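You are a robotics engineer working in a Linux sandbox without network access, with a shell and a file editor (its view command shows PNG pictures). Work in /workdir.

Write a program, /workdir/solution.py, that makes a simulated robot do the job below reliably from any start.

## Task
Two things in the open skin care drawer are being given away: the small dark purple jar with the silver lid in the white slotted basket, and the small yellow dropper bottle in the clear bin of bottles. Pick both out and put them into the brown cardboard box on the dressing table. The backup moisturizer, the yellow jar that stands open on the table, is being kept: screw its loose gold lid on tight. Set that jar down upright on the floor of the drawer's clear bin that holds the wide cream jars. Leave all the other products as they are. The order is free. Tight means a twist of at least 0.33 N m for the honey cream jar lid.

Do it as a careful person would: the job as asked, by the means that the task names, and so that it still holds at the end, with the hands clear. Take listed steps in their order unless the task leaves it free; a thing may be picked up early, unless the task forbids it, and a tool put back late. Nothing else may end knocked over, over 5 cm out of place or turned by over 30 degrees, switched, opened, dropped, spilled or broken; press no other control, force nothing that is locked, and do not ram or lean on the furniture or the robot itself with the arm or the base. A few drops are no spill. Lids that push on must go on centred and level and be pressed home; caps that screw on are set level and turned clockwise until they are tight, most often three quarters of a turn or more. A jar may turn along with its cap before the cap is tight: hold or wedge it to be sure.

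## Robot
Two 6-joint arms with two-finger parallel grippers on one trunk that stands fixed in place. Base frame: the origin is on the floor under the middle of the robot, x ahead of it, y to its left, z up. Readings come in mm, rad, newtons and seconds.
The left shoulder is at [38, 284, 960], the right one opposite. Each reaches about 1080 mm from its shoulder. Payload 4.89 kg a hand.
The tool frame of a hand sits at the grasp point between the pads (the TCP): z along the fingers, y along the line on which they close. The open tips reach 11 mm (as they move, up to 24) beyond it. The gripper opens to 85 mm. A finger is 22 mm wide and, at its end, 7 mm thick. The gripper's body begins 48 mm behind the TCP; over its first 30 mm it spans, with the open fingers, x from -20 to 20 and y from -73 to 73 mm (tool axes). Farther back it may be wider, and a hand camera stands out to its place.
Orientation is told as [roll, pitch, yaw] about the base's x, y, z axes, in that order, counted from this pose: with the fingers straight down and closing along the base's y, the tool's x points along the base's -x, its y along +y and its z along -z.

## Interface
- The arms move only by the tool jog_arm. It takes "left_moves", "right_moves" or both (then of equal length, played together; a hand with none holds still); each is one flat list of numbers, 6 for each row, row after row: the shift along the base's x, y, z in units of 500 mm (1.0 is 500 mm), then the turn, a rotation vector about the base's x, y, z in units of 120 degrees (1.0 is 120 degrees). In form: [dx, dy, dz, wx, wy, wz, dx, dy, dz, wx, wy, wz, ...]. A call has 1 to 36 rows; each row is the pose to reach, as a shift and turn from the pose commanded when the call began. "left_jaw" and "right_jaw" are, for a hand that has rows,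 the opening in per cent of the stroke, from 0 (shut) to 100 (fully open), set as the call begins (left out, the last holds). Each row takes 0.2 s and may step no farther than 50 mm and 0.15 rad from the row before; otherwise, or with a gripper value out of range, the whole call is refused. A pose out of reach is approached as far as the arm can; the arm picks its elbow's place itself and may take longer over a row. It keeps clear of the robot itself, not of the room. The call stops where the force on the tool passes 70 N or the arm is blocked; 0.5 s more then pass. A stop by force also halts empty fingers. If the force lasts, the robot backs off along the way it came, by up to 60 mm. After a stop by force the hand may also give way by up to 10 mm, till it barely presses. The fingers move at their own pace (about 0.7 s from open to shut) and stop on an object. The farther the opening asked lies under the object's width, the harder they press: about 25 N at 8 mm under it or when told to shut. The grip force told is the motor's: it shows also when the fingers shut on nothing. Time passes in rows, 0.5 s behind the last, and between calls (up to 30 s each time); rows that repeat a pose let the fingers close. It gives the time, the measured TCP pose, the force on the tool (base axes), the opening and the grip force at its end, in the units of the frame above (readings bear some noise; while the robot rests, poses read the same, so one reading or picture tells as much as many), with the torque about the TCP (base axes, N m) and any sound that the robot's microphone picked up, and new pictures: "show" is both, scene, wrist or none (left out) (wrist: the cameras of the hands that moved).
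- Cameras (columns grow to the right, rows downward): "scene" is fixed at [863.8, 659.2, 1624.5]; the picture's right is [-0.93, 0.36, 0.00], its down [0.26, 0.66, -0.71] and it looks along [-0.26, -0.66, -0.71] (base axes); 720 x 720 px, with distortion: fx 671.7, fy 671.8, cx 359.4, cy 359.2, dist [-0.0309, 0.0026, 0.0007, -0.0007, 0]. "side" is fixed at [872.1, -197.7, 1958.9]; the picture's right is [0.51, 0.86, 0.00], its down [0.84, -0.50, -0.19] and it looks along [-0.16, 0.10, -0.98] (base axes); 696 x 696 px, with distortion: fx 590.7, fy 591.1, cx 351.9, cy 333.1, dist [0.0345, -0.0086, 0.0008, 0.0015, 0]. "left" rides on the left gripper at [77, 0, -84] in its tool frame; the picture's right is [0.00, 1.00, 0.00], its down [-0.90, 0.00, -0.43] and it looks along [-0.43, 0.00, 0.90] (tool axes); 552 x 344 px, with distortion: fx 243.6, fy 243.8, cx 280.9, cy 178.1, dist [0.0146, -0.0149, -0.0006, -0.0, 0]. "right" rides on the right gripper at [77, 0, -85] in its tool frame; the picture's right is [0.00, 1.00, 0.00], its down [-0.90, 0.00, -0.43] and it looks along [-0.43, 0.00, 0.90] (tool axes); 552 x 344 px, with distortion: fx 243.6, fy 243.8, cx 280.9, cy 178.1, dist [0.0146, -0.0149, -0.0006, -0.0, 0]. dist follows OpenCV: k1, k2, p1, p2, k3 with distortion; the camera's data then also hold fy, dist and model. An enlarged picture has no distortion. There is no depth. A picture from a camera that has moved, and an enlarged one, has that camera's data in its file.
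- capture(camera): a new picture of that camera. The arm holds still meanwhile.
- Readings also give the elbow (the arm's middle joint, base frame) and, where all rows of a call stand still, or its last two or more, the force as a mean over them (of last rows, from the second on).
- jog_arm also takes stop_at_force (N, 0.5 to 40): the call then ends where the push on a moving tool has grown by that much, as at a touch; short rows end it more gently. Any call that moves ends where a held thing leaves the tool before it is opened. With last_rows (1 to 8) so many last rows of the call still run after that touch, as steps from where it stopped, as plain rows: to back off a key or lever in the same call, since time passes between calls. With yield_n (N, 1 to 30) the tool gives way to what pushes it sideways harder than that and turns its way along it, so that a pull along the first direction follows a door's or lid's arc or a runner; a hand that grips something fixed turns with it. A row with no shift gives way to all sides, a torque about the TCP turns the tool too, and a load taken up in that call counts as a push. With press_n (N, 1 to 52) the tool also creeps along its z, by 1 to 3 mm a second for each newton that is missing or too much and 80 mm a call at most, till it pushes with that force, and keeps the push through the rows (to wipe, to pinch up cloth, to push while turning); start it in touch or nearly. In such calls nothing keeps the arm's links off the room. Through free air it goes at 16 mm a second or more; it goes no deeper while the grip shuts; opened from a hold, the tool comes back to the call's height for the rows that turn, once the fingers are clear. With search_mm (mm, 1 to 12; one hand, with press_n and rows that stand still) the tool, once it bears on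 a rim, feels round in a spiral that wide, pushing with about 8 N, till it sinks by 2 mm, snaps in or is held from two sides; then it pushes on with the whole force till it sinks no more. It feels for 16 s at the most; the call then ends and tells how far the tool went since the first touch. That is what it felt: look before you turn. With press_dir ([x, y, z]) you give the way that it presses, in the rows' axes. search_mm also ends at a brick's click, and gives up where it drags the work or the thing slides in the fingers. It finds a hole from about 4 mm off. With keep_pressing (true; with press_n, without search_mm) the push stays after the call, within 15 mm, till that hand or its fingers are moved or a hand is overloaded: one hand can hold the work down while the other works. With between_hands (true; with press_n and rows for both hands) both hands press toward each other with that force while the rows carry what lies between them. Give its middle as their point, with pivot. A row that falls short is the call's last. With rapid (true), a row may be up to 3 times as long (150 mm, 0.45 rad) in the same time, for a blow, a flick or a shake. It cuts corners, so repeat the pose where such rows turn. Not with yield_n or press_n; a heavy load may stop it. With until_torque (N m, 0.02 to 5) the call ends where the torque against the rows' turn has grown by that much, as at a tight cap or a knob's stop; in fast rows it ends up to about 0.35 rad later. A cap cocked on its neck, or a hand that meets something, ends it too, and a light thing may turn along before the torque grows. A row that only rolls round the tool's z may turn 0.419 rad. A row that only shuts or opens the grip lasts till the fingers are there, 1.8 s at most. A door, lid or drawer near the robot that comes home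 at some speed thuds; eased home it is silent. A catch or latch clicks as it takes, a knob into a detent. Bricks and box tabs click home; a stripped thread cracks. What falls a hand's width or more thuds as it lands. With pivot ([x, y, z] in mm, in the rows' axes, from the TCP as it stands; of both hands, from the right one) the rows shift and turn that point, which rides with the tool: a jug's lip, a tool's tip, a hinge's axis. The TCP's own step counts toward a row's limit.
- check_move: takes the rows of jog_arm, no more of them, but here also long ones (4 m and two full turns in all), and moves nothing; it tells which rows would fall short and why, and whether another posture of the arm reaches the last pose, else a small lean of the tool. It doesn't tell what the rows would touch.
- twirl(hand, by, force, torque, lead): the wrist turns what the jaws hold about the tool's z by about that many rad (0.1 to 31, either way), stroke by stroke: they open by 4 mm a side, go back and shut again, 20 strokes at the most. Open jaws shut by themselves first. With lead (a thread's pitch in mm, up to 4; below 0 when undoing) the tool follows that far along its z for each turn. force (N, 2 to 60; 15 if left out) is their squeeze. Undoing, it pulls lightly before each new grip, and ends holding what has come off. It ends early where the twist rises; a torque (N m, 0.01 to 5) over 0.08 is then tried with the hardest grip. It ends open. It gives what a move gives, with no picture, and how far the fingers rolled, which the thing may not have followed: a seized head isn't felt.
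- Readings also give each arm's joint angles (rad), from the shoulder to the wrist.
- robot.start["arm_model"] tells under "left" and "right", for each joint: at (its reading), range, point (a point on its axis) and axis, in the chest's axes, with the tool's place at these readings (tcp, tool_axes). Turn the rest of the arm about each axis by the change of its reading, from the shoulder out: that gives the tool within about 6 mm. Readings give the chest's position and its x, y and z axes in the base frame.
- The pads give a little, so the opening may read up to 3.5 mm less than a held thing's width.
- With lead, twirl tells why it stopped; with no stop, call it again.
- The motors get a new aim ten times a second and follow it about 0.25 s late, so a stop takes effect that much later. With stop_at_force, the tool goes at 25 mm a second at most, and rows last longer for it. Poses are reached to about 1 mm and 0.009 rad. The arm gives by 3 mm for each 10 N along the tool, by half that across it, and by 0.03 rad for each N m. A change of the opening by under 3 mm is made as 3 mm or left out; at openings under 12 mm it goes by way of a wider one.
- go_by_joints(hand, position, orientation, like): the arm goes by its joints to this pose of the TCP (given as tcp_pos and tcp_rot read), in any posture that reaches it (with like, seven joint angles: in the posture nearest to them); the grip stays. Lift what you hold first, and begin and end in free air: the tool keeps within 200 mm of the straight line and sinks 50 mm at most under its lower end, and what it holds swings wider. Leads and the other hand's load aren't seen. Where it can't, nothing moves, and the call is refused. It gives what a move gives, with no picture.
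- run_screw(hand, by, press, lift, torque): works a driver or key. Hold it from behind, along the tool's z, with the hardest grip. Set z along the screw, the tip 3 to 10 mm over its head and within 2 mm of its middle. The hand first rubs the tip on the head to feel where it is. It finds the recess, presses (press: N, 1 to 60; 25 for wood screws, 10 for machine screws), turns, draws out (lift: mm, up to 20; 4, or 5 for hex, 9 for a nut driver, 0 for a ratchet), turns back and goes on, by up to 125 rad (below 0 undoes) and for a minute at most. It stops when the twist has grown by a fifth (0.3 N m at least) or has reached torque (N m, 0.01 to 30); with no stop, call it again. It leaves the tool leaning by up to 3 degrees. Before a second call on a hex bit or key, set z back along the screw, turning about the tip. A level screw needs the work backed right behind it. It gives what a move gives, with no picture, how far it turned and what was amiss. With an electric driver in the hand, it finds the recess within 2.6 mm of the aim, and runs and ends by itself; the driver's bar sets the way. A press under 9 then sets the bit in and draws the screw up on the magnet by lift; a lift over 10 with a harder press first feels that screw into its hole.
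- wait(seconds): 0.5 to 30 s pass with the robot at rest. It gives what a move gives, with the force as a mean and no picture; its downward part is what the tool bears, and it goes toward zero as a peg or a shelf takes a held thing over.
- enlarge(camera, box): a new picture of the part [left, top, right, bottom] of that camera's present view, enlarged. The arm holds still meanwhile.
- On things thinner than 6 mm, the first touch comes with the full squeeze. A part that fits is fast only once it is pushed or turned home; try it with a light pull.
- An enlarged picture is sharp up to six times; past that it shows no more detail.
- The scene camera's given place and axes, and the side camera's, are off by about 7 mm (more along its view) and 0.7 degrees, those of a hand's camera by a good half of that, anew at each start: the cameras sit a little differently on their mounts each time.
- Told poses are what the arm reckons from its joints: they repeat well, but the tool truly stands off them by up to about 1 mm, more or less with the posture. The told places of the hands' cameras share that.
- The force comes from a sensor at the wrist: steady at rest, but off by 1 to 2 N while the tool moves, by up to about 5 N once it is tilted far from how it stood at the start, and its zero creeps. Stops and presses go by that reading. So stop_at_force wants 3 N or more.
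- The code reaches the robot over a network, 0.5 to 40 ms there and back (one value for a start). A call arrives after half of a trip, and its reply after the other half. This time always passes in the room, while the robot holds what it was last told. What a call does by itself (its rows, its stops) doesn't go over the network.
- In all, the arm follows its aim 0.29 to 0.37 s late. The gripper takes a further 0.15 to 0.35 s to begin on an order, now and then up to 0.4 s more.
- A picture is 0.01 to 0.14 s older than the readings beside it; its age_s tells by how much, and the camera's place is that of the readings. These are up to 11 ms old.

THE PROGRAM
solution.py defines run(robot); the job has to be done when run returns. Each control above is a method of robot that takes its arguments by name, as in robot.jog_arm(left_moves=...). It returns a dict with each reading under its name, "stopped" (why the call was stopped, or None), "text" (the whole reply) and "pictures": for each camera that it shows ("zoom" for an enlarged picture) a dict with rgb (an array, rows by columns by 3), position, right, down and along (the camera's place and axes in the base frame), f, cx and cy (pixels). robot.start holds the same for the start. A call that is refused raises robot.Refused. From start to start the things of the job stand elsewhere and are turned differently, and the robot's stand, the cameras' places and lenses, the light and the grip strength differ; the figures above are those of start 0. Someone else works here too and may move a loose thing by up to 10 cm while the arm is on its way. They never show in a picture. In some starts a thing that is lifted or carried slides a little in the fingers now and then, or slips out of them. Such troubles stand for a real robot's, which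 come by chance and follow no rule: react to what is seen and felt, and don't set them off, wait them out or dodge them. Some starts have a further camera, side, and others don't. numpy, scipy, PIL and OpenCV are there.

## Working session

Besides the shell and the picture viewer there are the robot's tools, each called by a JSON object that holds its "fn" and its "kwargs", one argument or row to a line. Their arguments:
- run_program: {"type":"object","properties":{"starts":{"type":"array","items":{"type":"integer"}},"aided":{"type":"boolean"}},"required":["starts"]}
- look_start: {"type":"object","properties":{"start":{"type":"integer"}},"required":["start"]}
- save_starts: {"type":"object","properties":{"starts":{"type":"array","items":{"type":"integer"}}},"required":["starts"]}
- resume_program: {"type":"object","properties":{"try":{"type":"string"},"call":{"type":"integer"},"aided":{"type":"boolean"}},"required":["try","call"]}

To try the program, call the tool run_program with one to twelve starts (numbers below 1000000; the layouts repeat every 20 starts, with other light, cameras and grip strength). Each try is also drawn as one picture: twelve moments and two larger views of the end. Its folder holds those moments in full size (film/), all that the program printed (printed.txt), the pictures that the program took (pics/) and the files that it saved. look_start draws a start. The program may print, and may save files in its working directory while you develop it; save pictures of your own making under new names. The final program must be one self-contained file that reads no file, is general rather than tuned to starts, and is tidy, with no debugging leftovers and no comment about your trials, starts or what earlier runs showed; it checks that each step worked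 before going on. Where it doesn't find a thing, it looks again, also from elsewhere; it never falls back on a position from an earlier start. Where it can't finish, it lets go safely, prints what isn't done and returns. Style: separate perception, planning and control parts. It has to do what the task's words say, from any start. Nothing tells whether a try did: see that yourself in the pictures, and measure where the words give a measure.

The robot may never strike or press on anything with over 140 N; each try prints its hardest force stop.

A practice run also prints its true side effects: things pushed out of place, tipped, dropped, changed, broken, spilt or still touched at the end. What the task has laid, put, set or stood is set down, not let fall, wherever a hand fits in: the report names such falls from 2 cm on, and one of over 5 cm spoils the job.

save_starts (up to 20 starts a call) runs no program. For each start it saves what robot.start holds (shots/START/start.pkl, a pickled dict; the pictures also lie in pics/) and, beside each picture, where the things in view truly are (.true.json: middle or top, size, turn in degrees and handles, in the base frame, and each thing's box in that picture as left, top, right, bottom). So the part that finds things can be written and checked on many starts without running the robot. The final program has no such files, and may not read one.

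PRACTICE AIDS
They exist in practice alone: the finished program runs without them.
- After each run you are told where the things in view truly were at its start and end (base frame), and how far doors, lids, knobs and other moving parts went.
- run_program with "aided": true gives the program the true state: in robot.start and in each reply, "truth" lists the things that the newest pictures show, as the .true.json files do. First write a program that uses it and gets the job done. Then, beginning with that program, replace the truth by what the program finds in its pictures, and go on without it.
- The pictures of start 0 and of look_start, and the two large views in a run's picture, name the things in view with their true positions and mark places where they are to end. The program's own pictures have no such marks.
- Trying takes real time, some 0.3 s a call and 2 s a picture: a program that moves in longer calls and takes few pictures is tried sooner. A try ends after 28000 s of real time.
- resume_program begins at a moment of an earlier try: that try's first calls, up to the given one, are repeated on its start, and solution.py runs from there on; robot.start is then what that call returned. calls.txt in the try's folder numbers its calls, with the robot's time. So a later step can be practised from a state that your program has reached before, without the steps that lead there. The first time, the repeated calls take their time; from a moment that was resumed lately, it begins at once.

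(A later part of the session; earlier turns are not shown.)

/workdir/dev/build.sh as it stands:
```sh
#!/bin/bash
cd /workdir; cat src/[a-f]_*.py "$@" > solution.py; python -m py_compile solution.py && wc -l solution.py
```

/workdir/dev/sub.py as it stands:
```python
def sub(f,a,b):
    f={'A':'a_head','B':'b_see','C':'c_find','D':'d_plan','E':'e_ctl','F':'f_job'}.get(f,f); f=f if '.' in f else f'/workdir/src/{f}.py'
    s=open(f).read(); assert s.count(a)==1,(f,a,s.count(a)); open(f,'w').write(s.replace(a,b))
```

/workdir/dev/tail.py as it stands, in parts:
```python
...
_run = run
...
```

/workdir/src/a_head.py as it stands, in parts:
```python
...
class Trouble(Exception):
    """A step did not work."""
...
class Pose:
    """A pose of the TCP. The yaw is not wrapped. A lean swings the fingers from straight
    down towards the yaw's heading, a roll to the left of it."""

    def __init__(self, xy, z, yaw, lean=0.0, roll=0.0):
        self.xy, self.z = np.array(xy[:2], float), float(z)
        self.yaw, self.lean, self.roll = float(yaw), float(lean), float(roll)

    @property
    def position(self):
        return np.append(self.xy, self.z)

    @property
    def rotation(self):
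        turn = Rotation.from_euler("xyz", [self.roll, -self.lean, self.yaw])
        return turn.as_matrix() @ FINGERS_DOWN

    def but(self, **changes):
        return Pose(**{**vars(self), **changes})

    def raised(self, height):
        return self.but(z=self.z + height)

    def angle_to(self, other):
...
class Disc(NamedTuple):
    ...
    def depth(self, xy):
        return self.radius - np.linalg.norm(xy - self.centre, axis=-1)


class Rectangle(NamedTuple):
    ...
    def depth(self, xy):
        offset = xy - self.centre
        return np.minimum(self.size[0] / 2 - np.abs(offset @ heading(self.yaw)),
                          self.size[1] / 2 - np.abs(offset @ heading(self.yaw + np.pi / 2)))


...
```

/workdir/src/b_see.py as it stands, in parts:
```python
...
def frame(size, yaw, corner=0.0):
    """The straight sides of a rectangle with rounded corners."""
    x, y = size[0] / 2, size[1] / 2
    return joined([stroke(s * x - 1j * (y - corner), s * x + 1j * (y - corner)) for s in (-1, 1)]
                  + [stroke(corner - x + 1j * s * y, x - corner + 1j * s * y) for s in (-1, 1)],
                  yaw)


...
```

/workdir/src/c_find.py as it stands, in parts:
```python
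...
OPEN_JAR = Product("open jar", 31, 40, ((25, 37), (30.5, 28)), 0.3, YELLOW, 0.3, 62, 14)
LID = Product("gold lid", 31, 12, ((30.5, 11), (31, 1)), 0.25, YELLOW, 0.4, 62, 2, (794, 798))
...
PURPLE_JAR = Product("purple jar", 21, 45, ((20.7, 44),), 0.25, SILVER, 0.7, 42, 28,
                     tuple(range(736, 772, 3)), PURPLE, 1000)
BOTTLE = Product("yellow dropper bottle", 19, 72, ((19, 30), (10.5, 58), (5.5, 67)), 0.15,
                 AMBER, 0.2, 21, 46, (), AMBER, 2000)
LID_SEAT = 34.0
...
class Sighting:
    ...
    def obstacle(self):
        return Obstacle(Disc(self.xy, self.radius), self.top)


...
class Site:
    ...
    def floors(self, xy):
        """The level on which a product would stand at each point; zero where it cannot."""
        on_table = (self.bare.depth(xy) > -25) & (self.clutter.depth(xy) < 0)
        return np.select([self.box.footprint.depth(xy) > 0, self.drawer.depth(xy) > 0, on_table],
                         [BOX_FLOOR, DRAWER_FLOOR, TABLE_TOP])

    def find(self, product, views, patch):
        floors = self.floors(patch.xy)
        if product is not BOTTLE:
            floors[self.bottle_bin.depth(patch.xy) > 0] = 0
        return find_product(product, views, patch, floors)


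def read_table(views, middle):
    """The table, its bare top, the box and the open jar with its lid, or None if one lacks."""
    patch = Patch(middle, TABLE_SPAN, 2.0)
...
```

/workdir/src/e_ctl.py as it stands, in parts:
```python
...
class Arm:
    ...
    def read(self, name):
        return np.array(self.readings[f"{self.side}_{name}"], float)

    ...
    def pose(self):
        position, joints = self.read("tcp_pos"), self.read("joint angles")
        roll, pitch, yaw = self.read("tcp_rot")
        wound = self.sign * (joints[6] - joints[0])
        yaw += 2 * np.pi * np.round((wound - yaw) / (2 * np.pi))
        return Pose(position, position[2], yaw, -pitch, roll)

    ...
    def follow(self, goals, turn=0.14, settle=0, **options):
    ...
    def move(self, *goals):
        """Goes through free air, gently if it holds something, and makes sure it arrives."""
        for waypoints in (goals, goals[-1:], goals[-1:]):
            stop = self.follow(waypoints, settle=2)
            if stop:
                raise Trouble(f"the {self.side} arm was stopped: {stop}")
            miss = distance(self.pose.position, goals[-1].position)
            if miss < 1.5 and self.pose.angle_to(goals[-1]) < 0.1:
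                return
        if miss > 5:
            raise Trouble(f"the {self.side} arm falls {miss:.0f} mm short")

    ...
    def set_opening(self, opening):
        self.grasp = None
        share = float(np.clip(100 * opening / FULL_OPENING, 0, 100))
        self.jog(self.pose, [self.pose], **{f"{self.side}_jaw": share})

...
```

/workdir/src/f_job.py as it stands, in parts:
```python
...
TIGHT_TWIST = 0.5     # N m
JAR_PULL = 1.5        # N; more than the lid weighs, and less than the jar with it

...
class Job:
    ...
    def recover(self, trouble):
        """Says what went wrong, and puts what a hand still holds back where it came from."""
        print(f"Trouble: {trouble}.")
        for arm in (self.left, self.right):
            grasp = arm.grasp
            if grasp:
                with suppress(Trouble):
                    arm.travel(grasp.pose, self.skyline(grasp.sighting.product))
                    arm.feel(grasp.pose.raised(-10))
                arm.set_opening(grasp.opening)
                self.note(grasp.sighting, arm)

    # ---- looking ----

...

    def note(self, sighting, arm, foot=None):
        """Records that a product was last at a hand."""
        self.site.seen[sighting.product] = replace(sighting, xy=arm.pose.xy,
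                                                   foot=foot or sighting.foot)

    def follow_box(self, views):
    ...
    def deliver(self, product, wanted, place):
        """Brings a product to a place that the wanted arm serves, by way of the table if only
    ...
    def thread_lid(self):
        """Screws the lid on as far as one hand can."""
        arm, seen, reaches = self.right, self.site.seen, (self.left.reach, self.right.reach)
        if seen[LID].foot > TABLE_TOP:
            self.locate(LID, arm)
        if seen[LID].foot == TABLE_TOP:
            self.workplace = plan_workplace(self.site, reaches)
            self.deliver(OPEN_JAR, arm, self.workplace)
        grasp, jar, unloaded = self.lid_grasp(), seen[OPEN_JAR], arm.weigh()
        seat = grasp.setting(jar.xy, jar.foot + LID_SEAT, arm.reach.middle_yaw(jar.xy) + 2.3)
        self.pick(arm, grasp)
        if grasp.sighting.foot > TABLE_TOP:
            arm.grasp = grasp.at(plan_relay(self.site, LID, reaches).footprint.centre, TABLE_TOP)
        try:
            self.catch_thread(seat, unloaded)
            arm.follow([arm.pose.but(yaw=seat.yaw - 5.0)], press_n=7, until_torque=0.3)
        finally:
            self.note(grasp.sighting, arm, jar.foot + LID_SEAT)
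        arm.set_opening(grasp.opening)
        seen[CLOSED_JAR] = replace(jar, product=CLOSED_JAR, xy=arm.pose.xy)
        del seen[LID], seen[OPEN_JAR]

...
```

```bash
cd /workdir && python - <<'EOF'
exec(open('dev/sub.py').read())
sub('D','''    @property
    def load_points(self):
        return (self.sighting.points - self.pose.position) @ self.pose.rotation
''','''    @property
    def load_points(self):
        """Points on the load, in the tool frame. A lid may have its jar hanging from it."""
        points = self.sighting.points
        if self.sighting.product is LID:
            points = np.vstack([points, points - [0, 0, LID_SEAT]])
        return (points - self.pose.position) @ self.pose.rotation
''')
sub('E','''            stop = self.follow(waypoints, settle=2)
            if stop:
                raise Trouble(f"the {self.side} arm was stopped: {stop}")
''','''            stop = self.follow(waypoints, settle=2)
            if stop or np.linalg.norm(self.read("wrist_force")) > 12:
                raise Trouble(f"the {self.side} arm met something on its way")
''')
sub('F','''                arm.set_opening(grasp.opening)
                self.note(grasp.sighting, arm)
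''','''                arm.set_opening(grasp.opening)
                self.note(grasp.sighting, arm,
                          grasp.sighting.foot + max(arm.pose.z - grasp.pose.z, 0))
''')
sub('F','''    def note(self, sighting, arm, foot=None):
        """Records that a product was last at a hand."""
        self.site.seen[sighting.product] = replace(sighting, xy=arm.pose.xy,
                                                   foot=foot or sighting.foot)
''','''    def note(self, sighting, arm, foot):
        """Records that a product was last at a hand."""
        self.site.seen[sighting.product] = replace(sighting, xy=arm.pose.xy, foot=foot)
''')
sub('F','''            self.deliver(OPEN_JAR, arm, self.workplace)
        grasp,''','''            self.deliver(OPEN_JAR, arm, self.workplace)
        else:
            seen[OPEN_JAR] = replace(seen[OPEN_JAR], xy=seen[LID].xy)
        grasp,''')
sub('F','JAR_PULL = 1.5 ','JAR_PULL = 1.3 ')
sub('C','''        if product is not BOTTLE:
            floors[self.bottle_bin.depth(patch.xy) > 0] = 0
''','''        if product is not BOTTLE:
            floors[self.bottle_bin.depth(patch.xy) > 0] = 0
        if product in (PURPLE_JAR, BOTTLE):
            for other in self.seen.values():
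                if other.product is not product:
                    floors[other.obstacle.footprint.depth(patch.xy) > -8] = 0
''')
EOF
grep -n "slipped" runs/*/log.txt | head -30; for f in $(grep -l slipped runs/*/log.txt); do echo $f; grep -B4 "slipped" $f | cut -c1-150; done
```

```text
runs/020_start33/log.txt:56:TROUBLE the open jar slipped out of the fingers
runs/020_start33/log.txt:185:TROUBLE the purple jar slipped out of the fingers
runs/020_start9/log.txt:118:TROUBLE the closed jar slipped out of the fingers
runs/022_start25/log.txt:141:TROUBLE the purple jar slipped out of the fingers
runs/022_start3/log.txt:72:TROUBLE the open jar slipped out of the fingers
runs/022_start3/log.txt:154:TROUBLE the closed jar slipped out of the fingers
runs/022_start32/log.txt:105:TROUBLE the closed jar slipped out of the fingers
runs/022_start32/log.txt:140:TROUBLE the closed jar slipped out of the fingers
runs/022_start32/log.txt:183:TROUBLE the purple jar slipped out of the fingers
runs/022_start32/log.txt:243:TROUBLE the yellow dropper bottle slipped out of the fingers
runs/027_start107/log.txt:190:TROUBLE the yellow dropper bottle slipped out of the fingers
runs/027_start110/log.txt:179:TROUBLE the purple jar slipped out of the fingers
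runs/027_start32/log.txt:125:TROUBLE the closed jar slipped out of the fingers
runs/029_start116/log.txt:72:TROUBLE the open jar slipped out of the fingers
runs/029_start116/log.txt:160:TROUBLE the closed jar slipped out of the fingers
runs/029_start119/log.txt:206:TROUBLE the yellow dropper bottle slipped out of the fingers
runs/020_start33/log.txt
34 84.4 right 2 {'stop_at_force': 6.0} [782.7  18.3 792.1] [ 1.14  0.   -0.  ] miss 0.8 w 85.3 g 0.0 F [0.7 0.2 0.6] T [-0.03  0.13  0.  ]
35 86.4 right 1 {'right_jaw': 62.35} [782.7  18.3 792.3] [ 1.14  0.01 -0.01] miss 0.2 w 61.6 g 33.3 F [ 0.9 -0.1  0.2] T [-0.03  0.12 -0.01]
37 89.0 right 1 {'right_jaw': 100.0} [775.4   1.9 812.7] [ 1.12 -0.    0.  ] miss 0.0 w 85.3 g 0.1 F [-0.5 -0.7  0.1] T [ 0.1  -0.03 -0.02]
37 89.0 right 5 {} [775.4   1.9 812.7] [ 1.12 -0.    0.  ] miss 1.1 w 85.3 g 0.1 F [-0.5 -0.7  0.1] T [ 0.1  -0.03 -0.02]
TROUBLE the open jar slipped out of the fingers
--
132 348.3 left 2 {'stop_at_force': 6.0} [756.1 179.1 810. ] [ 1.65 -0.    0.  ] miss 0.3 w 71.3 g 0.0 F [0.1 0.5 0.5] T [-0.07  0.02  0.02]
133 350.2 left 1 {'left_jaw': 38.82} [756.2 179.  810.2] [ 1.66  0.01 -0.  ] miss 0.2 w 41.6 g 33.8 F [0.1 0.4 0.7] T [-0.05  0.01  0.02]
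135 353.2 left 1 {'left_jaw': 82.35} [763.8 149.3 902.4] [ 1.66 -0.    0.  ] miss 0.4 w 70.0 g 0.0 F [-0.1  0.3  0.2] T [-0.03 -0.01  0.01]
135 353.2 left 19 {} [763.8 149.3 902.4] [ 1.66 -0.    0.  ] miss 196.4 w 70.0 g 0.0 F [-0.1  0.3  0.2] T [-0.03 -0.01  0.01]
TROUBLE the purple jar slipped out of the fingers
runs/020_start9/log.txt
87 233.5 left 1 {'stop_at_force': 6.0} [775.5  -3.1 800.2] [-0.37 -0.    0.  ] miss 0.6 w 85.1 g 0.0 F [-0.6 -0.5  0.5] T [ 0.09 -0.08 -0.01]
88 235.6 left 1 {'left_jaw': 62.35} [775.5  -3.1 800.4] [-0.37 -0.    0.  ] miss 0.2 w 61.4 g 25.0 F [ 0.1 -0.7  0.5] T [ 0.09 -0.06 -0.01]
90 238.8 left 1 {'left_jaw': 100.0} [734.7  77.1 886.8] [ 0.35  0.   -0.  ] miss 0.1 w 84.8 g 0.1 F [-0.2 -0.6 -0.2] T [ 0.07 -0.02  0.02]
90 238.8 left 33 {} [734.7  77.1 886.8] [ 0.35  0.   -0.  ] miss 331.1 w 84.8 g 0.1 F [-0.2 -0.6 -0.2] T [ 0.07 -0.02  0.02]
TROUBLE the closed jar slipped out of the fingers
runs/022_start25/log.txt
101 266.5 left 2 {'stop_at_force': 6.0} [657.3 229.5 811.3] [ 1.55 -0.    0.  ] miss 0.4 w 70.8 g 0.0 F [ 0.  -0.2  0. ] T [0.02 0.   0.  ]
102 268.0 left 1 {'left_jaw': 38.82} [657.3 229.5 811.3] [ 1.56 -0.    0.  ] miss 0.0 w 42.0 g 26.1 F [-0.1 -0.1  0.1] T [0.01 0.   0.  ]
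104 270.9 left 1 {'left_jaw': 82.35} [658.1 228.  901.2] [ 1.56 -0.    0.  ] miss 0.4 w 70.8 g 0.0 F [ 0.2  0.1 -0.4] T [-0.02  0.03 -0.03]
104 270.9 left 24 {} [658.1 228.  901.2] [ 1.56 -0.    0.  ] miss 340.0 w 70.8 g 0.0 F [ 0.2  0.1 -0.4] T [-0.02  0.03 -0.03]
TROUBLE the purple jar slipped out of the fingers
runs/022_start3/log.txt
44 112.0 right 2 {'stop_at_force': 6.0} [ 878.4 -256.7  794.1] [-0.12  0.15  0.  ] miss 0.6 w 85.2 g 0.2 F [-0.1 -0.4  0.4] T [ 0.06 -0.02  0.02]
45 114.0 right 1 {'right_jaw': 62.35} [ 878.4 -256.8  794.1] [-0.12  0.15  0.  ] miss 0.1 w 61.6 g 28.3 F [ 0.2 -0.6  0.1] T [ 0.02 -0.01  0.03]
47 116.7 right 1 {'right_jaw': 100.0} [ 878.4 -256.8  898.6] [-0.12  0.15  0.  ] miss 0.1 w 85.2 g 0.1 F [-0.1  0.   0.3] T [-0.01 -0.02  0.  ]
47 116.7 right 29 {} [ 878.4 -256.8  898.6] [-0.12  0.15  0.  ] miss 304.2 w 85.2 g 0.1 F [-0.1  0.   0.3] T [-0.01 -0.02  0.  ]
TROUBLE the open jar slipped out of the fingers
--
110 287.9 left 1 {'stop_at_force': 6.0} [670.9 -41.2 803.8] [-0.47  0.    0.  ] miss 0.6 w 85.2 g 0.0 F [ 0.3 -0.8  0.6] T [0.11 0.03 0.04]
111 289.9 left 1 {'left_jaw': 62.35} [670.9 -41.3 804. ] [-0.47  0.    0.  ] miss 0.2 w 62.0 g 28.3 F [0.1 0.3 1.2] T [-0.01  0.01  0.05]
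113 293.3 left 1 {'left_jaw': 100.0} [636.8  24.3 892.8] [ 0.16 -0.   -0.  ] miss 0.0 w 85.2 g 0.1 F [-0.2 -1.4  0.1] T [ 0.21 -0.03  0.02]
113 293.3 left 33 {} [636.8  24.3 892.8] [ 0.16 -0.   -0.  ] miss 333.1 w 85.2 g 0.1 F [-0.2 -1.4  0.1] T [ 0.21 -0.03  0.02]
TROUBLE the closed jar slipped out of the fingers
runs/022_start32/log.txt
72 184.6 right 1 {'stop_at_force': 6.0} [717.6   8.7 803.7] [ 0.41 -0.    0.  ] miss 0.7 w 85.1 g 0.1 F [-0.3 -0.3  0.4] T [ 0.02 -0.03  0.02]
73 186.7 right 1 {'right_jaw': 62.35} [717.7   8.5 804.1] [ 0.41 -0.    0.01] miss 0.5 w 61.2 g 28.8 F [ 0.  -0.1  0.5] T [-0.04 -0.01  0.  ]
75 189.9 right 1 {'right_jaw': 100.0} [676.8  45.6 824.8] [0.47 0.   0.  ] miss 0.0 w 85.1 g 0.0 F [-0.2 -0.8  0.1] T [ 0.11 -0.03  0.  ]
75 189.9 right 7 {} [676.8  45.6 824.8] [0.47 0.   0.  ] miss 0.7 w 85.1 g 0.0 F [-0.2 -0.8  0.1] T [ 0.11 -0.03  0.  ]
TROUBLE the closed jar slipped out of the fingers
--
101 262.9 left 1 {'stop_at_force': 6.0} [678.9  45.2 804.5] [-0.36 -0.   -0.  ] miss 0.7 w 85.1 g 0.0 F [0.3 0.4 0.3] T [-0.06  0.07  0.02]
102 264.7 left 1 {'left_jaw': 62.35} [679.   45.2 804.7] [-0.36 -0.   -0.  ] miss 0.2 w 61.2 g 28.7 F [-0.3  1.1  1. ] T [-0.05  0.03  0.02]
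104 273.6 left 1 {'left_jaw': 100.0} [484.  420.6 896. ] [3.2 0.  0. ] miss 0.2 w 85.1 g 0.2 F [0.7 0.1 0.3] T [-0.02  0.11 -0.01] heard: thud
104 273.6 left 34 {} [484.  420.6 896. ] [3.2 0.  0. ] miss 0.4 w 85.1 g 0.2 F [0.7 0.1 0.3] T [-0.02  0.11 -0.01] heard: thud
TROUBLE the closed jar slipped out of the fingers
--
131 334.9 right 1 {'stop_at_force': 6.0} [780.5  -4.8 810.1] [ 0.35 -0.    0.  ] miss 0.7 w 70.3 g 0.0 F [-0.4 -0.6 -0.2] T [ 0.07 -0.03  0.02]
132 337.1 right 1 {'right_jaw': 38.82} [780.5  -4.8 810.2] [ 0.35 -0.    0.  ] miss 0.1 w 42.2 g 28.9 F [ 0.  -0.7 -0.3] T [0.09 0.02 0.03]
134 339.6 right 1 {'right_jaw': 82.35} [767. -48. 846.] [0.42 0.   0.  ] miss 0.1 w 69.9 g 0.0 F [ 0.2 -0.7 -0.3] T [0.08 0.05 0.  ]
134 339.6 right 18 {} [767. -48. 846.] [0.42 0.   0.  ] miss 196.1 w 69.9 g 0.0 F [ 0.2 -0.7 -0.3] T [0.08 0.05 0.  ]
TROUBLE the purple jar slipped out of the fingers
--
169 425.6 left 3 {'stop_at_force': 6.0} [716.4 385.1 802.9] [-0.15 -0.   -0.  ] miss 0.8 w 30.8 g 0.0 F [-0.5  0.2  0. ] T [-0.03 -0.04 -0.01]
170 426.9 left 1 {'left_jaw': 14.12} [716.4 385.1 803. ] [-0.15 -0.   -0.  ] miss 0.1 w 20.9 g 24.3 F [-0.2  0.   0.2] T [-0.03  0.    0.  ]
172 429.6 left 1 {'left_jaw': 36.47} [716.4 385.3 901.1] [-0.15 -0.   -0.  ] miss 0.3 w 30.8 g 0.0 F [-0.3  0.2 -0.8] T [-0.02 -0.01 -0.01]
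172 429.6 left 28 {} [716.4 385.3 901.1] [-0.15 -0.   -0.  ] miss 397.5 w 30.8 g 0.0 F [-0.3  0.2 -0.8] T [-0.02 -0.01 -0.01]
TROUBLE the yellow dropper bottle slipped out of the fingers
runs/027_start107/log.txt
139 386.4 right 2 {'stop_at_force': 6.0} [772.3 -94.6 829.3] [ 0.26  0.   -0.  ] miss 0.8 w 50.8 g 0.0 F [0.1 0.3 0.5] T [-0.05  0.    0.01]
140 387.9 right 1 {'right_jaw': 14.12} [772.4 -94.6 829.3] [0.25 0.   0.  ] miss 0.1 w 20.8 g 31.7 F [0.2 0.2 0.5] T [-0.03  0.01  0.01]
142 391.2 right 1 {'right_jaw': 57.65} [ 768.1 -209.6  850.1] [-0.19 -0.    0.01] miss 0.4 w 48.8 g 0.1 F [0.2 0.3 0. ] T [-0.05  0.04  0.  ]
142 391.2 right 26 {} [ 768.1 -209.6  850.1] [-0.19 -0.    0.01] miss 331.0 w 48.8 g 0.1 F [0.2 0.3 0. ] T [-0.05  0.04  0.  ]
TROUBLE the yellow dropper bottle slipped out of the fingers
runs/027_start110/log.txt
136 368.7 left 2 {'stop_at_force': 6.0} [706.7 178.1 810.2] [1.64 0.   0.  ] miss 0.5 w 70.0 g 0.1 F [-1.  -0.8  0.6] T [ 0.13 -0.15  0.02]
137 370.2 left 1 {'left_jaw': 38.82} [706.7 178.  810.2] [1.65 0.   0.  ] miss 0.1 w 41.9 g 18.5 F [-1.1 -1.2  0.1] T [ 0.17 -0.14  0.03]
139 375.9 left 1 {'left_jaw': 82.35} [807.4 -39.8 830.1] [ 1.7 -0.   0. ] miss 0.3 w 70.0 g 0.0 F [-1.   0.1  0.2] T [-0.02 -0.15  0.  ]
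139 375.9 left 21 {} [807.4 -39.8 830.1] [ 1.7 -0.   0. ] miss 0.7 w 70.0 g 0.0 F [-1.   0.1  0.2] T [-0.02 -0.15  0.  ]
TROUBLE the purple jar slipped out of the fingers
runs/027_start32/log.txt
94 259.5 left 1 {'stop_at_force': 6.0} [670.1  40.6 804.6] [-0.37  0.    0.  ] miss 0.6 w 85.1 g 0.0 F [ 0.4  0.4 -0.3] T [-0.07  0.08 -0.01]
95 261.5 left 1 {'left_jaw': 62.35} [670.   40.6 804.9] [-0.37  0.    0.  ] miss 0.3 w 61.9 g 28.9 F [ 0.3  1.5 -0.8] T [-0.13  0.05  0.  ]
97 264.4 left 1 {'left_jaw': 100.0} [644.7  92.8 824.4] [0.12 0.   0.  ] miss 0.0 w 85.1 g 0.0 F [ 0.   0.2 -0.3] T [-0.02  0.02 -0.01]
97 264.4 left 34 {} [644.7  92.8 824.4] [0.12 0.   0.  ] miss 372.4 w 85.1 g 0.0 F [ 0.   0.2 -0.3] T [-0.02  0.02 -0.01]
TROUBLE the closed jar slipped out of the fingers
runs/029_start116/log.txt
44 107.2 right 4 {'stop_at_force': 6.0} [835.6  37.3 793.4] [0.54 0.15 0.  ] miss 0.6 w 85.2 g 0.1 F [-0.3 -0.2  0.6] T [ 0.03 -0.05  0.  ]
45 109.2 right 1 {'right_jaw': 62.35} [835.6  37.2 793.5] [0.54 0.15 0.  ] miss 0.1 w 61.1 g 21.6 F [-1.5 -0.2  0.9] T [ 0.03 -0.12  0.  ]
47 112.3 right 1 {'right_jaw': 100.0} [799.   28.6 839.5] [ 0.55  0.15 -0.  ] miss 0.1 w 85.2 g 0.1 F [0.1 0.1 0.5] T [ 0.    0.03 -0.01]
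47 112.3 right 16 {} [799.   28.6 839.5] [ 0.55  0.15 -0.  ] miss 129.4 w 85.2 g 0.1 F [0.1 0.1 0.5] T [ 0.    0.03 -0.01]
TROUBLE the open jar slipped out of the fingers
--
117 299.5 left 1 {'stop_at_force': 6.0} [674.7  -1.2 804.3] [-0.42 -0.    0.  ] miss 0.1 w 85.2 g 0.0 F [-0.2  0.1  0. ] T [-0.04 -0.01  0.01]
118 301.3 left 1 {'left_jaw': 62.35} [674.7  -1.2 804.4] [-0.42 -0.    0.  ] miss 0.1 w 61.7 g 21.6 F [0.2 0.4 0.3] T [-0.01  0.01  0.01]
120 304.4 left 1 {'left_jaw': 100.0} [636.2  73.2 880.4] [ 0.28  0.01 -0.  ] miss 0.4 w 85.2 g 0.1 F [ 0.   0.1 -0.4] T [-0.02 -0.01  0.01]
120 304.4 left 33 {} [636.2  73.2 880.4] [ 0.28  0.01 -0.  ] miss 334.8 w 85.2 g 0.1 F [ 0.   0.1 -0.4] T [-0.02 -0.01  0.01]
TROUBLE the closed jar slipped out of the fingers
runs/029_start119/log.txt
148 391.7 left 3 {'stop_at_force': 6.0} [766.8 337.4 802.8] [-0.08  0.    0.  ] miss 0.8 w 30.8 g 0.1 F [-0.6  0.1  0.1] T [ 0.   -0.08  0.02]
149 393.0 left 1 {'left_jaw': 14.12} [766.8 337.4 802.8] [-0.08  0.    0.  ] miss 0.0 w 21.2 g 34.8 F [-0.5 -0.1  0.2] T [ 0.   -0.06  0.03]
151 395.7 left 1 {'left_jaw': 36.47} [767.4 337.1 910.7] [-0.08  0.01  0.  ] miss 0.1 w 30.8 g 0.1 F [-0.5  0.  -0.4] T [ 0.01 -0.07  0.  ]
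151 395.7 left 27 {} [767.4 337.1 910.7] [-0.08  0.01  0.  ] miss 384.1 w 30.8 g 0.1 F [-0.5  0.  -0.4] T [ 0.01 -0.07  0.  ]
TROUBLE the yellow dropper bottle slipped out of the fingers
```

```bash
cd /workdir && cat > dev/exp.py <<'EOF'


def dev_run(robot):
    catch = Job.catch_thread; n = [0]
    def catch2(self, seat, unloaded):
        n[0] += 1
        return catch(self, seat, unloaded + (50 if n[0] == 1 else 0))
    Job.catch_thread = catch2
    _run(robot)
EOF
dev/build.sh dev/tail.py dev/exp.py
```

```text
1528 solution.py
```

{"fn": "run_program", "kwargs": {
  "starts": [103,117,120],
  "aided": true
}}

```text
start 103: the program ran to its end; ended at 605 s after 220 calls; force stops 0; side effects: none; picture: runs/030_start103/film.png
truly, at the start (base frame, mm): retinol cream jar middle [657.0, 129.0, 779.0], turned 0.0 degrees; give-away box middle [739.0, -546.0, 805.0], turned -18.0 degrees; glow oil bottle middle [717.0, 288.0, 757.0], turned -90.0 degrees; honey cream jar middle [871.0, -181.0, 780.0], turned -176.0 degrees; cream bin top [518.0, 285.0, 734.0], turned -90.0 degrees; rose lotion bottle cap middle [569.0, 196.0, 807.0], turned -90.0 degrees; renewing serum bottle dropper middle [622.0, 197.0, 786.0], turned -90.0 degrees; essence bottle cap middle [665.0, 201.0, 809.0], turned -90.0 degrees; vitamin serum bottle cap middle [621.0, 233.0, 802.0], turned -90.0 degrees; retinol cream jar lid middle [657.0, 129.0, 794.0], turned 0.0 degrees; day lotion bottle cap middle [681.0, 292.0, 813.0], turned -90.0 degrees; peptide serum bottle dropper middle [668.0, 245.0, 783.0], turned -90.0 degrees; lip scrub jar lid middle [592.0, 147.0, 775.0], turned 111.0 degrees; black serum bottle dropper middle [718.0, 199.0, 781.0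], turned -89.0 degrees; neck cream jar lid middle [477.0, 210.0, 790.0], turned -90.0 degrees; rose lotion bottle middle [569.0, 196.0, 768.0], turned -90.0 degrees
truly, at the end (base frame, mm): retinol cream jar middle [738.0, -547.0, 785.0], turned 31.0 degrees; give-away box middle [739.0, -546.0, 805.0], turned -18.0 degrees; glow oil bottle middle [678.0, -516.0, 787.0], turned -124.0 degrees; honey cream jar middle [485.0, 320.0, 753.0], turned 9.0 degrees; cream bin top [518.0, 285.0, 734.0], turned -90.0 degrees; barrier cream jar lid middle [546.0, 365.0, 776.0], turned -90.0 degrees; honey cream jar lid middle [485.0, 320.0, 771.0], turned -102.0 degrees; cream spatula middle [550.0, 306.0, 780.0], turned -62.0 degrees; plumping cream jar lid middle [550.0, 306.0, 771.0], turned -90.0 degrees; barrier cream jar middle [546.0, 365.0, 757.0], turned -90.0 degrees; glow oil bottle dropper middle [678.0, -516.0, 805.0], turned -124.0 degrees; face mist bottle cap middle [695.0, 376.0, 801.0], turned -50.0 degrees; day lotion bottle cap middle [681.0, 292.0, 813.0], turned -90.0 degrees; plumping cream jar middle [550.0, 306.0, 755.0], turned -90.0 degrees; neck cream jar lid middle [477.0, 210.0, 790.0], turned -90.0 degrees; vitamin serum bottle cap middle [621.0, 233.0, 802.0], turned -90.0 degrees
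truly, parts that move: skin care drawer slides from 0 (shut) to 445 (open) mm: 444.9 at the start, 444.9 to 444.9 on the way, 444.9 at the end
@ 33 pic 15 Trouble: the open jar is no longer where it was.
@ 68 pic 25 Trouble: the lid has not caught its thread.
@ 85 pic 30 Trouble: the fingers closed to 53 mm, not 62.
@ 184 pic 53 Trouble: the yellow dropper bottle slipped out of the fingers.
The job is done.

start 117: the program ran to its end; ended at 531 s after 195 calls; force stops 0; side effects: none; picture: runs/030_start117/film.png
truly, at the start (base frame, mm): retinol cream jar middle [657.0, 179.0, 779.0], turned 0.0 degrees; give-away box middle [755.0, -293.0, 805.0], turned -2.0 degrees; glow oil bottle middle [717.0, 338.0, 757.0], turned -90.0 degrees; honey cream jar middle [823.0, 39.0, 780.0], turned 105.0 degrees; cream bin top [518.0, 335.0, 734.0], turned -90.0 degrees; rose lotion bottle cap middle [569.0, 246.0, 807.0], turned -90.0 degrees; vitamin serum bottle cap middle [621.0, 283.0, 802.0], turned -90.0 degrees; renewing serum bottle dropper middle [622.0, 247.0, 786.0], turned -90.0 degrees; neck cream jar lid middle [477.0, 260.0, 790.0], turned -90.0 degrees; day lotion bottle cap middle [681.0, 342.0, 813.0], turned -90.0 degrees; essence bottle cap middle [665.0, 251.0, 809.0], turned -90.0 degrees; cream spatula middle [550.0, 356.0, 780.0], turned -62.0 degrees; peptide serum bottle dropper middle [668.0, 295.0, 783.0], turned -90.0 degrees; plumping cream jar lid middle [550.0, 356.0, 771.0], turned -90.0 degrees; barrier cream jar lid middle [546.0, 415.0, 776.0], turned -90.0 degrees; rose lotion bottle middle [569.0, 246.0, 768.0], turned -90.0 degrees
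truly, at the end (base frame, mm): retinol cream jar middle [735.0, -291.0, 785.0], turned -2.0 degrees; give-away box middle [755.0, -293.0, 805.0], turned -2.0 degrees; glow oil bottle middle [812.0, -295.0, 787.0], turned -113.0 degrees; honey cream jar middle [485.0, 370.0, 753.0], turned -79.0 degrees; cream bin top [518.0, 335.0, 734.0], turned -90.0 degrees; barrier cream jar lid middle [546.0, 415.0, 776.0], turned -90.0 degrees; honey cream jar lid middle [485.0, 370.0, 771.0], turned -48.0 degrees; cream spatula middle [550.0, 356.0, 780.0], turned -62.0 degrees; plumping cream jar lid middle [550.0, 356.0, 771.0], turned -90.0 degrees; neck cream jar lid middle [477.0, 260.0, 790.0], turned -90.0 degrees; rose lotion bottle cap middle [569.0, 246.0, 807.0], turned -90.0 degrees; barrier cream jar middle [546.0, 415.0, 757.0], turned -90.0 degrees; day lotion bottle cap middle [681.0, 342.0, 813.0], turned -90.0 degrees; vitamin serum bottle cap middle [621.0, 283.0, 802.0], turned -90.0 degrees; plumping cream jar middle [550.0, 356.0, 755.0], turned -90.0 degrees; face mist bottle cap middle [695.0, 426.0, 801.0], turned -50.0 degrees
truly, parts that move: skin care drawer slides from 0 (shut) to 445 (open) mm: 445 at the start, 445 to 445 on the way, 445 at the end
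@ 36 pic 15 Trouble: the fingers closed to 53 mm, not 62.
@ 71 pic 25 Trouble: the lid has not caught its thread.
The job is done.

start 120: the program ran to its end; ended at 526 s after 189 calls; force stops 0; side effects: none; picture: runs/030_start120/film.png
truly, at the start (base frame, mm): retinol cream jar middle [757.0, 129.0, 779.0], turned 0.0 degrees; give-away box middle [865.0, -458.0, 805.0], turned 96.0 degrees; glow oil bottle middle [817.0, 288.0, 757.0], turned -90.0 degrees; honey cream jar middle [925.0, -64.0, 780.0], turned -29.0 degrees; cream bin top [618.0, 285.0, 734.0], turned -90.0 degrees; rose lotion bottle cap middle [669.0, 196.0, 807.0], turned -90.0 degrees; neck cream jar lid middle [577.0, 210.0, 790.0], turned -90.0 degrees; cream spatula middle [650.0, 306.0, 780.0], turned -62.0 degrees; vitamin serum bottle cap middle [721.0, 233.0, 802.0], turned -90.0 degrees; barrier cream jar lid middle [646.0, 365.0, 776.0], turned -90.0 degrees; plumping cream jar lid middle [650.0, 306.0, 771.0], turned -90.0 degrees; day lotion bottle cap middle [781.0, 292.0, 813.0], turned -90.0 degrees; renewing serum bottle dropper middle [722.0, 197.0, 786.0], turned -90.0 degrees; essence bottle cap middle [765.0, 201.0, 809.0], turned -90.0 degrees; peptide serum bottle dropper middle [768.0, 245.0, 783.0], turned -90.0 degrees; plumping cream jar middle [650.0, 306.0, 755.0], turned -90.0 degrees
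truly, at the end (base frame, mm): retinol cream jar middle [866.0, -468.0, 785.0], turned -6.0 degrees; give-away box middle [865.0, -458.0, 805.0], turned 96.0 degrees; glow oil bottle middle [852.0, -394.0, 787.0], turned -10.0 degrees; honey cream jar middle [587.0, 320.0, 753.0], turned -180.0 degrees; cream bin top [618.0, 285.0, 734.0], turned -90.0 degrees; honey cream jar lid middle [587.0, 320.0, 771.0], turned -94.0 degrees; barrier cream jar lid middle [646.0, 365.0, 776.0], turned -90.0 degrees; cream spatula middle [650.0, 306.0, 780.0], turned -62.0 degrees; plumping cream jar lid middle [650.0, 306.0, 771.0], turned -90.0 degrees; neck cream jar lid middle [577.0, 210.0, 790.0], turned -90.0 degrees; barrier cream jar middle [646.0, 365.0, 757.0], turned -90.0 degrees; plumping cream jar middle [650.0, 306.0, 755.0], turned -90.0 degrees; cream bin middle [618.0, 285.0, 757.0], turned -90.0 degrees; neck cream jar middle [577.0, 210.0, 764.0], turned -90.0 degrees; rose lotion bottle cap middle [669.0, 196.0, 807.0], turned -90.0 degrees; vitamin serum bottle cap middle [721.0, 233.0, 802.0], turned -90.0 degrees
truly, parts that move: skin care drawer slides from 0 (shut) to 445 (open) mm: 445 at the start, 444.9 to 445 on the way, 444.9 at the end
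@ 59 pic 20 Trouble: the lid has not caught its thread.
The job is done.
```

```bash
cd /workdir; cut -c1-200 runs/030_start103/log.txt | sed -n 95,165p
```

```text
67 168.7 right 3 {} [675.4 -42.3 826.9] [1.86 0.   0.  ] miss 0.6 w 61.2 g 23.2 F [ 0.6 -0.4 -2.6] T [0.06 0.07 0.  ]
68   WEIGH 2.6
TROUBLE the lid has not caught its thread
69 174.9 right 20 {} [ 779.9 -180.6  833.9] [0.14 0.   0.  ] miss 0.6 w 61.2 g 23.3 F [-0.1 -0.3 -1.6] T [ 0.04 -0.01  0.  ]
70 176.7 right 3 {'stop_at_force': 5.0} [ 780.3 -180.8  814.2] [0.14 0.   0.  ] miss 43.9 w 61.2 g 23.1 F [ 0.3  0.6 -0.2] T [-0.05  0.02  0.01] stopped in row 2 (right hand): the force on the tool ch
71 178.2 right 1 {'right_jaw': 100.0} [ 780.3 -180.8  814.2] [0.14 0.   0.  ] miss 0.0 w 85.3 g 0.0 F [0.2 0.3 0.8] T [-0.05  0.03  0.02]
72 182.3 right 17 {} [ 773.4 -136.3  935.8] [ 1.71 -0.   -0.  ] miss 0.6 w 85.3 g 0.0 F [ 0.4 -0.1  0.1] T [0.03 0.06 0.  ]
73   PIC 25 locate/thread_lid/persist
74 188.9 right 29 {} [ 786.9 -225.6  936.3] [-1.42 -0.    0.  ] miss 0.6 w 85.3 g 0.1 F [ 0.2 -0.1  0.4] T [0.01 0.03 0.  ]
75   PIC 26 locate/thread_lid/persist
    find_standing 0.4s gold lid pics [25, 26] [ 779.3 -181.8] foot 800 across None err [-0.7 -0.8] dz 6 tilt 0
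76 191.1 right 5 {} [ 785.6 -226.3  936.2] [-1.43 -0.    0.  ] miss 0.2 w 85.3 g 0.0 F [ 0.2  0.1 -0.3] T [-0.02  0.02  0.01]
77   PIC 27 locate/lid_grasp/thread_lid
78 197.6 right 29 {} [ 772.6 -137.1  935.8] [ 1.71 -0.    0.  ] miss 0.6 w 85.3 g 0.0 F [ 0.2 -1.1  0.5] T [0.17 0.01 0.01]
79   PIC 28 locate/lid_grasp/thread_lid
    find_standing 0.4s gold lid pics [27, 28] [ 779.3 -181.8] foot 800 across None err [-0.7 -0.8] dz 6 tilt 0
    plan_grasp 0.0s [ 779.3  -181.8   820.33] yaw 0.14 lean 0.0 opening 85.0
80   WEIGH -0.6
81 203.7 right 17 {} [ 779.7 -181.2  842.3] [0.14 0.   0.  ] miss 1.0 w 85.3 g 0.1 F [ 0.4 -0.3 -0.4] T [0.04 0.05 0.01]
82   PIC 29 pick/pick/thread_lid/persist
    still_there 0.0s gold lid True score 0.34
83 205.3 right 1 {'stop_at_force': 6.0} [ 779.6 -181.8  821.2] [0.14 0.   0.  ] miss 0.9 w 85.3 g 0.0 F [-0.2  0.   0.4] T [ 0.   -0.01  0.02]
84 207.7 right 1 {'right_jaw': 62.35} [ 779.4 -183.   825.9] [ 0.14 -0.    0.01] miss 4.9 w 53.0 g 0.0 F [-0.8 -2.   2.8] T [0.17 0.08 0.03] stopped in row 1 (right hand): the held thing left the tool
85 209.0 right 1 {'right_jaw': 100.0} [ 779.6 -182.3  825.3] [ 0.14 -0.    0.01] miss 0.9 w 85.3 g 0.1 F [-0.1 -0.5  0.1] T [ 0.07 -0.02  0.01]
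TROUBLE the fingers closed to 53 mm, not 62
86 213.2 right 17 {} [ 786.1 -226.4  936.2] [-1.43  0.   -0.01] miss 0.6 w 85.3 g 0.1 F [ 0.9 -0.1  0.2] T [0.01 0.13 0.01]
87   PIC 30 locate/thread_lid/persist
88 219.7 right 29 {} [ 773.1 -137.5  936.3] [ 1.71 -0.01  0.  ] miss 0.3 w 85.3 g 0.0 F [ 0.  -0.5  0. ] T [0.09 0.   0.  ]
89   PIC 31 locate/thread_lid/persist
    find_standing 0.4s gold lid pics [30, 31] [ 778.8 -180.8] foot 800 across None err [-1.2 -1.8] dz 6 tilt 0
90 221.9 right 5 {} [ 772.4 -136.1  935.2] [ 1.72 -0.    0.01] miss 0.9 w 84.7 g 0.1 F [-0.2 -0.7  0.3] T [ 0.11 -0.04  0.01]
91   PIC 32 locate/lid_grasp/thread_lid
92 228.4 right 29 {} [ 785.1 -226.1  936.4] [-1.43  0.01 -0.  ] miss 1.0 w 85.3 g 0.0 F [ 0.9 -0.1 -0.3] T [0.01 0.14 0.  ]
93   PIC 33 locate/lid_grasp/thread_lid
    find_standing 0.4s gold lid pics [32, 33] [ 778.8 -180.8] foot 800 across None err [-1.2 -1.8] dz 6 tilt 0
    plan_grasp 0.0s [ 778.8  -180.8   820.33] yaw 0.14 lean 0.0 opening 85.0
94   WEIGH 0.5
95 234.5 right 17 {} [ 778.7 -180.2  842.9] [ 0.14 -0.   -0.  ] miss 0.6 w 85.3 g 0.0 F [ 0.4 -0.6  0.4] T [0.09 0.07 0.01]
96   PIC 34 pick/pick/thread_lid/persist
    still_there 0.0s gold lid True score 0.36
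97 236.2 right 1 {'stop_at_force': 6.0} [ 778.7 -181.   820.6] [ 0.14 -0.   -0.  ] miss 0.4 w 84.7 g 0.0 F [0.1 0.3 0.2] T [-0.05  0.02  0.01]
98 238.4 right 1 {'right_jaw': 62.35} [ 778.7 -181.   820.8] [0.14 0.   0.  ] miss 0.2 w 60.9 g 23.8 F [-0.3 -0.1  0.7] T [ 0.04 -0.02  0.01]
    table_place 0.0s [723.8 -58. ]
99 243.9 right 24 {} [ 779.1 -180.9  874.2] [ 2.44 -0.    0.  ] miss 0.3 w 60.9 g 23.4 F [ 0.8 -0.3 -1.6] T [0.05 0.12 0.01]
100 247.1 right 3 {'stop_at_force': 5.0} [ 779.  -180.6  820.9] [ 2.44 -0.    0.  ] miss 13.6 w 60.9 g 23.2 F [ 0.4  0.7 -0.5] T [-0.06  0.09  0.02] stopped in row 3 (right hand): the force on the too
101 264.4 right 3 {'press_n': 8, 'search_mm': 5} [ 784.3 -183.   820.9] [ 2.44 -0.    0.  ] miss 5.8 w 60.9 g 23.5 F [2.2 2.7 5.8] T [-0.06  0.13 -0.01] the right tool went since the first touch: [5.1
102 266.3 right 6 {'press_n': 7} [ 783.5 -184.6  820.4] [ 1.64 -0.    0.  ] miss 1.9 w 60.9 g 23.2 F [ 0.3 -0.4  4.1] T [-0.03  0.19  0.07]
103 267.6 right 3 {} [ 783.2 -184.6  829.7] [ 1.64 -0.    0.  ] miss 2.7 w 60.9 g 23.3 F [ 0.7  0.1 -3. ] T [-0.02  0.12  0.01]
104 269.0 right 3 {} [ 783.4 -184.6  831.9] [ 1.64 -0.    0.  ] miss 0.5 w 60.9 g 23.6 F [ 0.1  0.2 -2.8] T [-0.02  0.01  0.01]
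105   WEIGH 2.9
106 272.0 right 1 {'stop_at_force': 5.0} [ 783.3 -184.3  820.5] [ 1.64 -0.    0.  ] miss 7.1 w 60.9 g 23.3 F [ 0.8 -0.1 -1.3] T [0.02 0.1  0.01] stopped in row 1 (right hand): the force on the tool ch
107 278.7 right 30 {'press_n': 7, 'until_torque': 0.3} [ 785.5 -184.4  818.6] [-2.55 -0.    0.  ] miss 2.9 w 60.9 g 23.6 F [ 0.9 -1.3  4.6] T [-0.11 -0.07  0.07]
108 280.4 right 1 {'right_jaw': 100.0} [ 785.4 -184.3  818.7] [-2.55 -0.    0.  ] miss 0.2 w 84.7 g 0.1 F [ 0.1 -0.5 -0.5] T [0.07 0.03 0.01]
109 283.8 right 13 {} [ 789.9 -229.3  932.4] [-1.44  0.   -0.  ] miss 4.0 w 84.7 g 0.2 F [ 1.  -0.3 -0.4] T [0.05 0.16 0.01]
110 285.1 right 3 {} [ 791.2 -228.7  936.3] [-1.44  0.   -0.  ] miss 0.4 w 84.7 g 0.1 F [ 0.8 -0.3 -1.3] T [ 0.06  0.12 -0.01]
111   PIC 35 locate/deliver/tighten_lid
112 291.6 right 29 {} [ 779.4 -139.9  936. ] [ 1.71 -0.    0.  ] miss 0.1 w 84.7 g 0.1 F [ 0.8  0.1 -0.5] T [0.   0.11 0.  ]
113   PIC 36 locate/deliver/tighten_lid
    find_standing 0.5s closed jar pics [35, 36] [ 784.4 -185.8] foot 760.0 across None err [-0.6 -0.8] dz 0 tilt 0
    plan_grasp 0.0s [ 784.4  -185.8   804.33] yaw 0.13 lean 0.0 opening 85.0
    plan_setting 0.0s [674.95 -42.83 804.33] yaw 0.06
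114 296.3 right 17 {} [ 784.7 -185.4  835.4] [ 0.14 -0.    0.  ] miss 0.5 w 84.7 g 0.1 F [0.8 0.  0.2] T [0.   0.14 0.  ]
115   PIC 37 pick/pick/carry/deliver
    still_there 0.0s closed jar True score 0.43
116 298.3 right 1 {'stop_at_force': 6.0} [ 784.4 -185.6  804.2] [0.13 0.   0.  ] miss 0.2 w 84.7 g 0.0 F [ 0.6  0.4 -0.3] T [-0.06  0.08  0.02]
117 299.8 right 1 {'right_jaw': 62.35} [ 784.4 -185.6  804.2] [0.13 0.   0.  ] miss 0.0 w 61.9 g 20.3 F [ 0.7  0.7 -0.5] T [-0.1   0.05  0.01]
118 302.9 right 12 {} [674.6 -42.8 824. ] [ 0.06 -0.    0.  ] miss 0.5 w 61.9 g 20.4 F [ 0.4 -0.8 -2.3] T [0.12 0.05 0.01]
119 304.7 right 2 {'stop_at_force': 5.0} [675.2 -42.9 804.2] [ 0.06 -0.    0.  ] miss 6.9 w 61.9 g 19.9 F [ 0.8 -0.1 -1.5] T [0.05 0.1  0.01] stopped in row 2 (right hand): the force on the tool chang
120 306.1 right 1 {'right_jaw': 82.35} [675.2 -42.9 804.3] [ 0.06 -0.    0.  ] miss 0.1 w 70.4 g 0.1 F [ 1.  -0.1  0. ] T [0.02 0.15 0.01]
121 309.8 right 15 {} [691.  -84.9 935.8] [-1.21  0.    0.  ] miss 0.2 w 70.4 g 0.1 F [ 0.1 -0.2 -0.7] T [ 0.02  0.02 -0.01]
122   PIC 38 locate/deliver/tighten_lid
```

```bash
cd /workdir && cut -c1-200 runs/030_start117/log.txt | sed -n 40,62p; grep -n "WEIGH\|TROUBLE" runs/030_*/log.txt
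```

```text
    table_place 0.0s [676.28   0.22]
27 66.1 left 18 {} [ 489.8  420.1 1100.4] [-0.01 -0.    0.  ] miss 0.5 w 85.3 g 0.1 F [ 0.5 -0.7 -0.5] T [0.11 0.08 0.  ]
28 71.0 right 21 {} [831.5  -6.4 936.4] [-1.18 -0.   -0.  ] miss 0.4 w 85.3 g 0.0 F [-0.3 -0.3  1.1] T [ 0.05 -0.05 -0.01]
29   PIC 12 locate/deliver/thread_lid
30 77.5 right 29 {} [785.5  70.3 935.6] [ 1.96 -0.    0.  ] miss 0.7 w 85.3 g 0.0 F [ 0.2 -1.   0.9] T [ 0.14  0.02 -0.03]
31   PIC 13 locate/deliver/thread_lid
    find_standing 0.3s open jar pics [12, 13] [824.  38.] foot 760.0 across None err [ 1. -1.] dz 0 tilt 0
    plan_grasp 0.1s [824.    38.   793.77] yaw 0.54 lean 0.15 opening 85.0
    plan_setting 0.0s [676.28   0.22 793.77] yaw 0.57
32 82.0 right 17 {} [823.4  37.4 929.2] [0.53 0.15 0.  ] miss 0.8 w 85.3 g 0.0 F [-1.1 -0.3  1.3] T [ 0.02 -0.17 -0.02]
33   PIC 14 pick/pick/carry/deliver
    still_there 0.0s open jar True score 0.58
34 88.0 right 4 {'stop_at_force': 6.0} [824.3  38.1 794.3] [0.54 0.15 0.  ] miss 0.6 w 85.3 g 0.1 F [-0.9 -0.5  1.5] T [ 0.08 -0.09  0.01]
35 89.3 right 1 {'right_jaw': 62.35} [824.1  38.1 794. ] [0.54 0.15 0.  ] miss 0.4 w 53.2 g 0.1 F [-0.7 -0.6  1.6] T [ 0.09 -0.06  0.  ]
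36 90.7 right 1 {'right_jaw': 100.0} [824.1  38.1 793.9] [0.54 0.15 0.  ] miss 0.1 w 85.3 g 0.0 F [-0.9 -0.7  1.6] T [ 0.1  -0.08  0.  ]
TROUBLE the fingers closed to 53 mm, not 62
37 95.3 right 20 {} [786.1  69.3 936.4] [ 1.96  0.   -0.01] miss 0.9 w 85.3 g 0.0 F [-0.2  0.   0.9] T [ 0.02 -0.03 -0.01]
38   PIC 15 locate/deliver/thread_lid
39 101.8 right 29 {} [831.3  -7.1 935.6] [-1.19  0.    0.  ] miss 0.6 w 85.3 g 0.0 F [-0.9  0.1  1. ] T [-0.02 -0.09  0.  ]
40   PIC 16 locate/deliver/thread_lid
    find_standing 0.3s open jar pics [15, 16] [759.5  43.5] foot 760.0 across None err [ 0.5 -0.5] dz 0 tilt 0
41 103.9 right 6 {} [777.8   2.9 936.2] [-1.14 -0.    0.  ] miss 0.3 w 85.3 g 0.0 F [-0.3 -0.7  0.9] T [ 0.09 -0.03 -0.01]
42   PIC 17 locate/deliver/thread_lid
runs/030_start103/log.txt:52:TROUBLE the open jar is no longer where it was
runs/030_start103/log.txt:84:57   WEIGH -0.9
runs/030_start103/log.txt:96:68   WEIGH 2.6
runs/030_start103/log.txt:97:TROUBLE the lid has not caught its thread
runs/030_start103/log.txt:112:80   WEIGH -0.6
runs/030_start103/log.txt:119:TROUBLE the fingers closed to 53 mm, not 62
runs/030_start103/log.txt:131:94   WEIGH 0.5
runs/030_start103/log.txt:144:105   WEIGH 2.9
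runs/030_start103/log.txt:248:TROUBLE the yellow dropper bottle slipped out of the fingers
runs/030_start117/log.txt:55:TROUBLE the fingers closed to 53 mm, not 62
runs/030_start117/log.txt:87:60   WEIGH -1.0
runs/030_start117/log.txt:99:71   WEIGH 1.4
runs/030_start117/log.txt:100:TROUBLE the lid has not caught its thread
runs/030_start117/log.txt:115:83   WEIGH -0.6
runs/030_start117/log.txt:129:95   WEIGH 1.2
runs/030_start120/log.txt:68:47   WEIGH 1.0
runs/030_start120/log.txt:81:59   WEIGH 2.4
runs/030_start120/log.txt:82:TROUBLE the lid has not caught its thread
runs/030_start120/log.txt:97:71   WEIGH 0.9
runs/030_start120/log.txt:110:82   WEIGH 3.1
```

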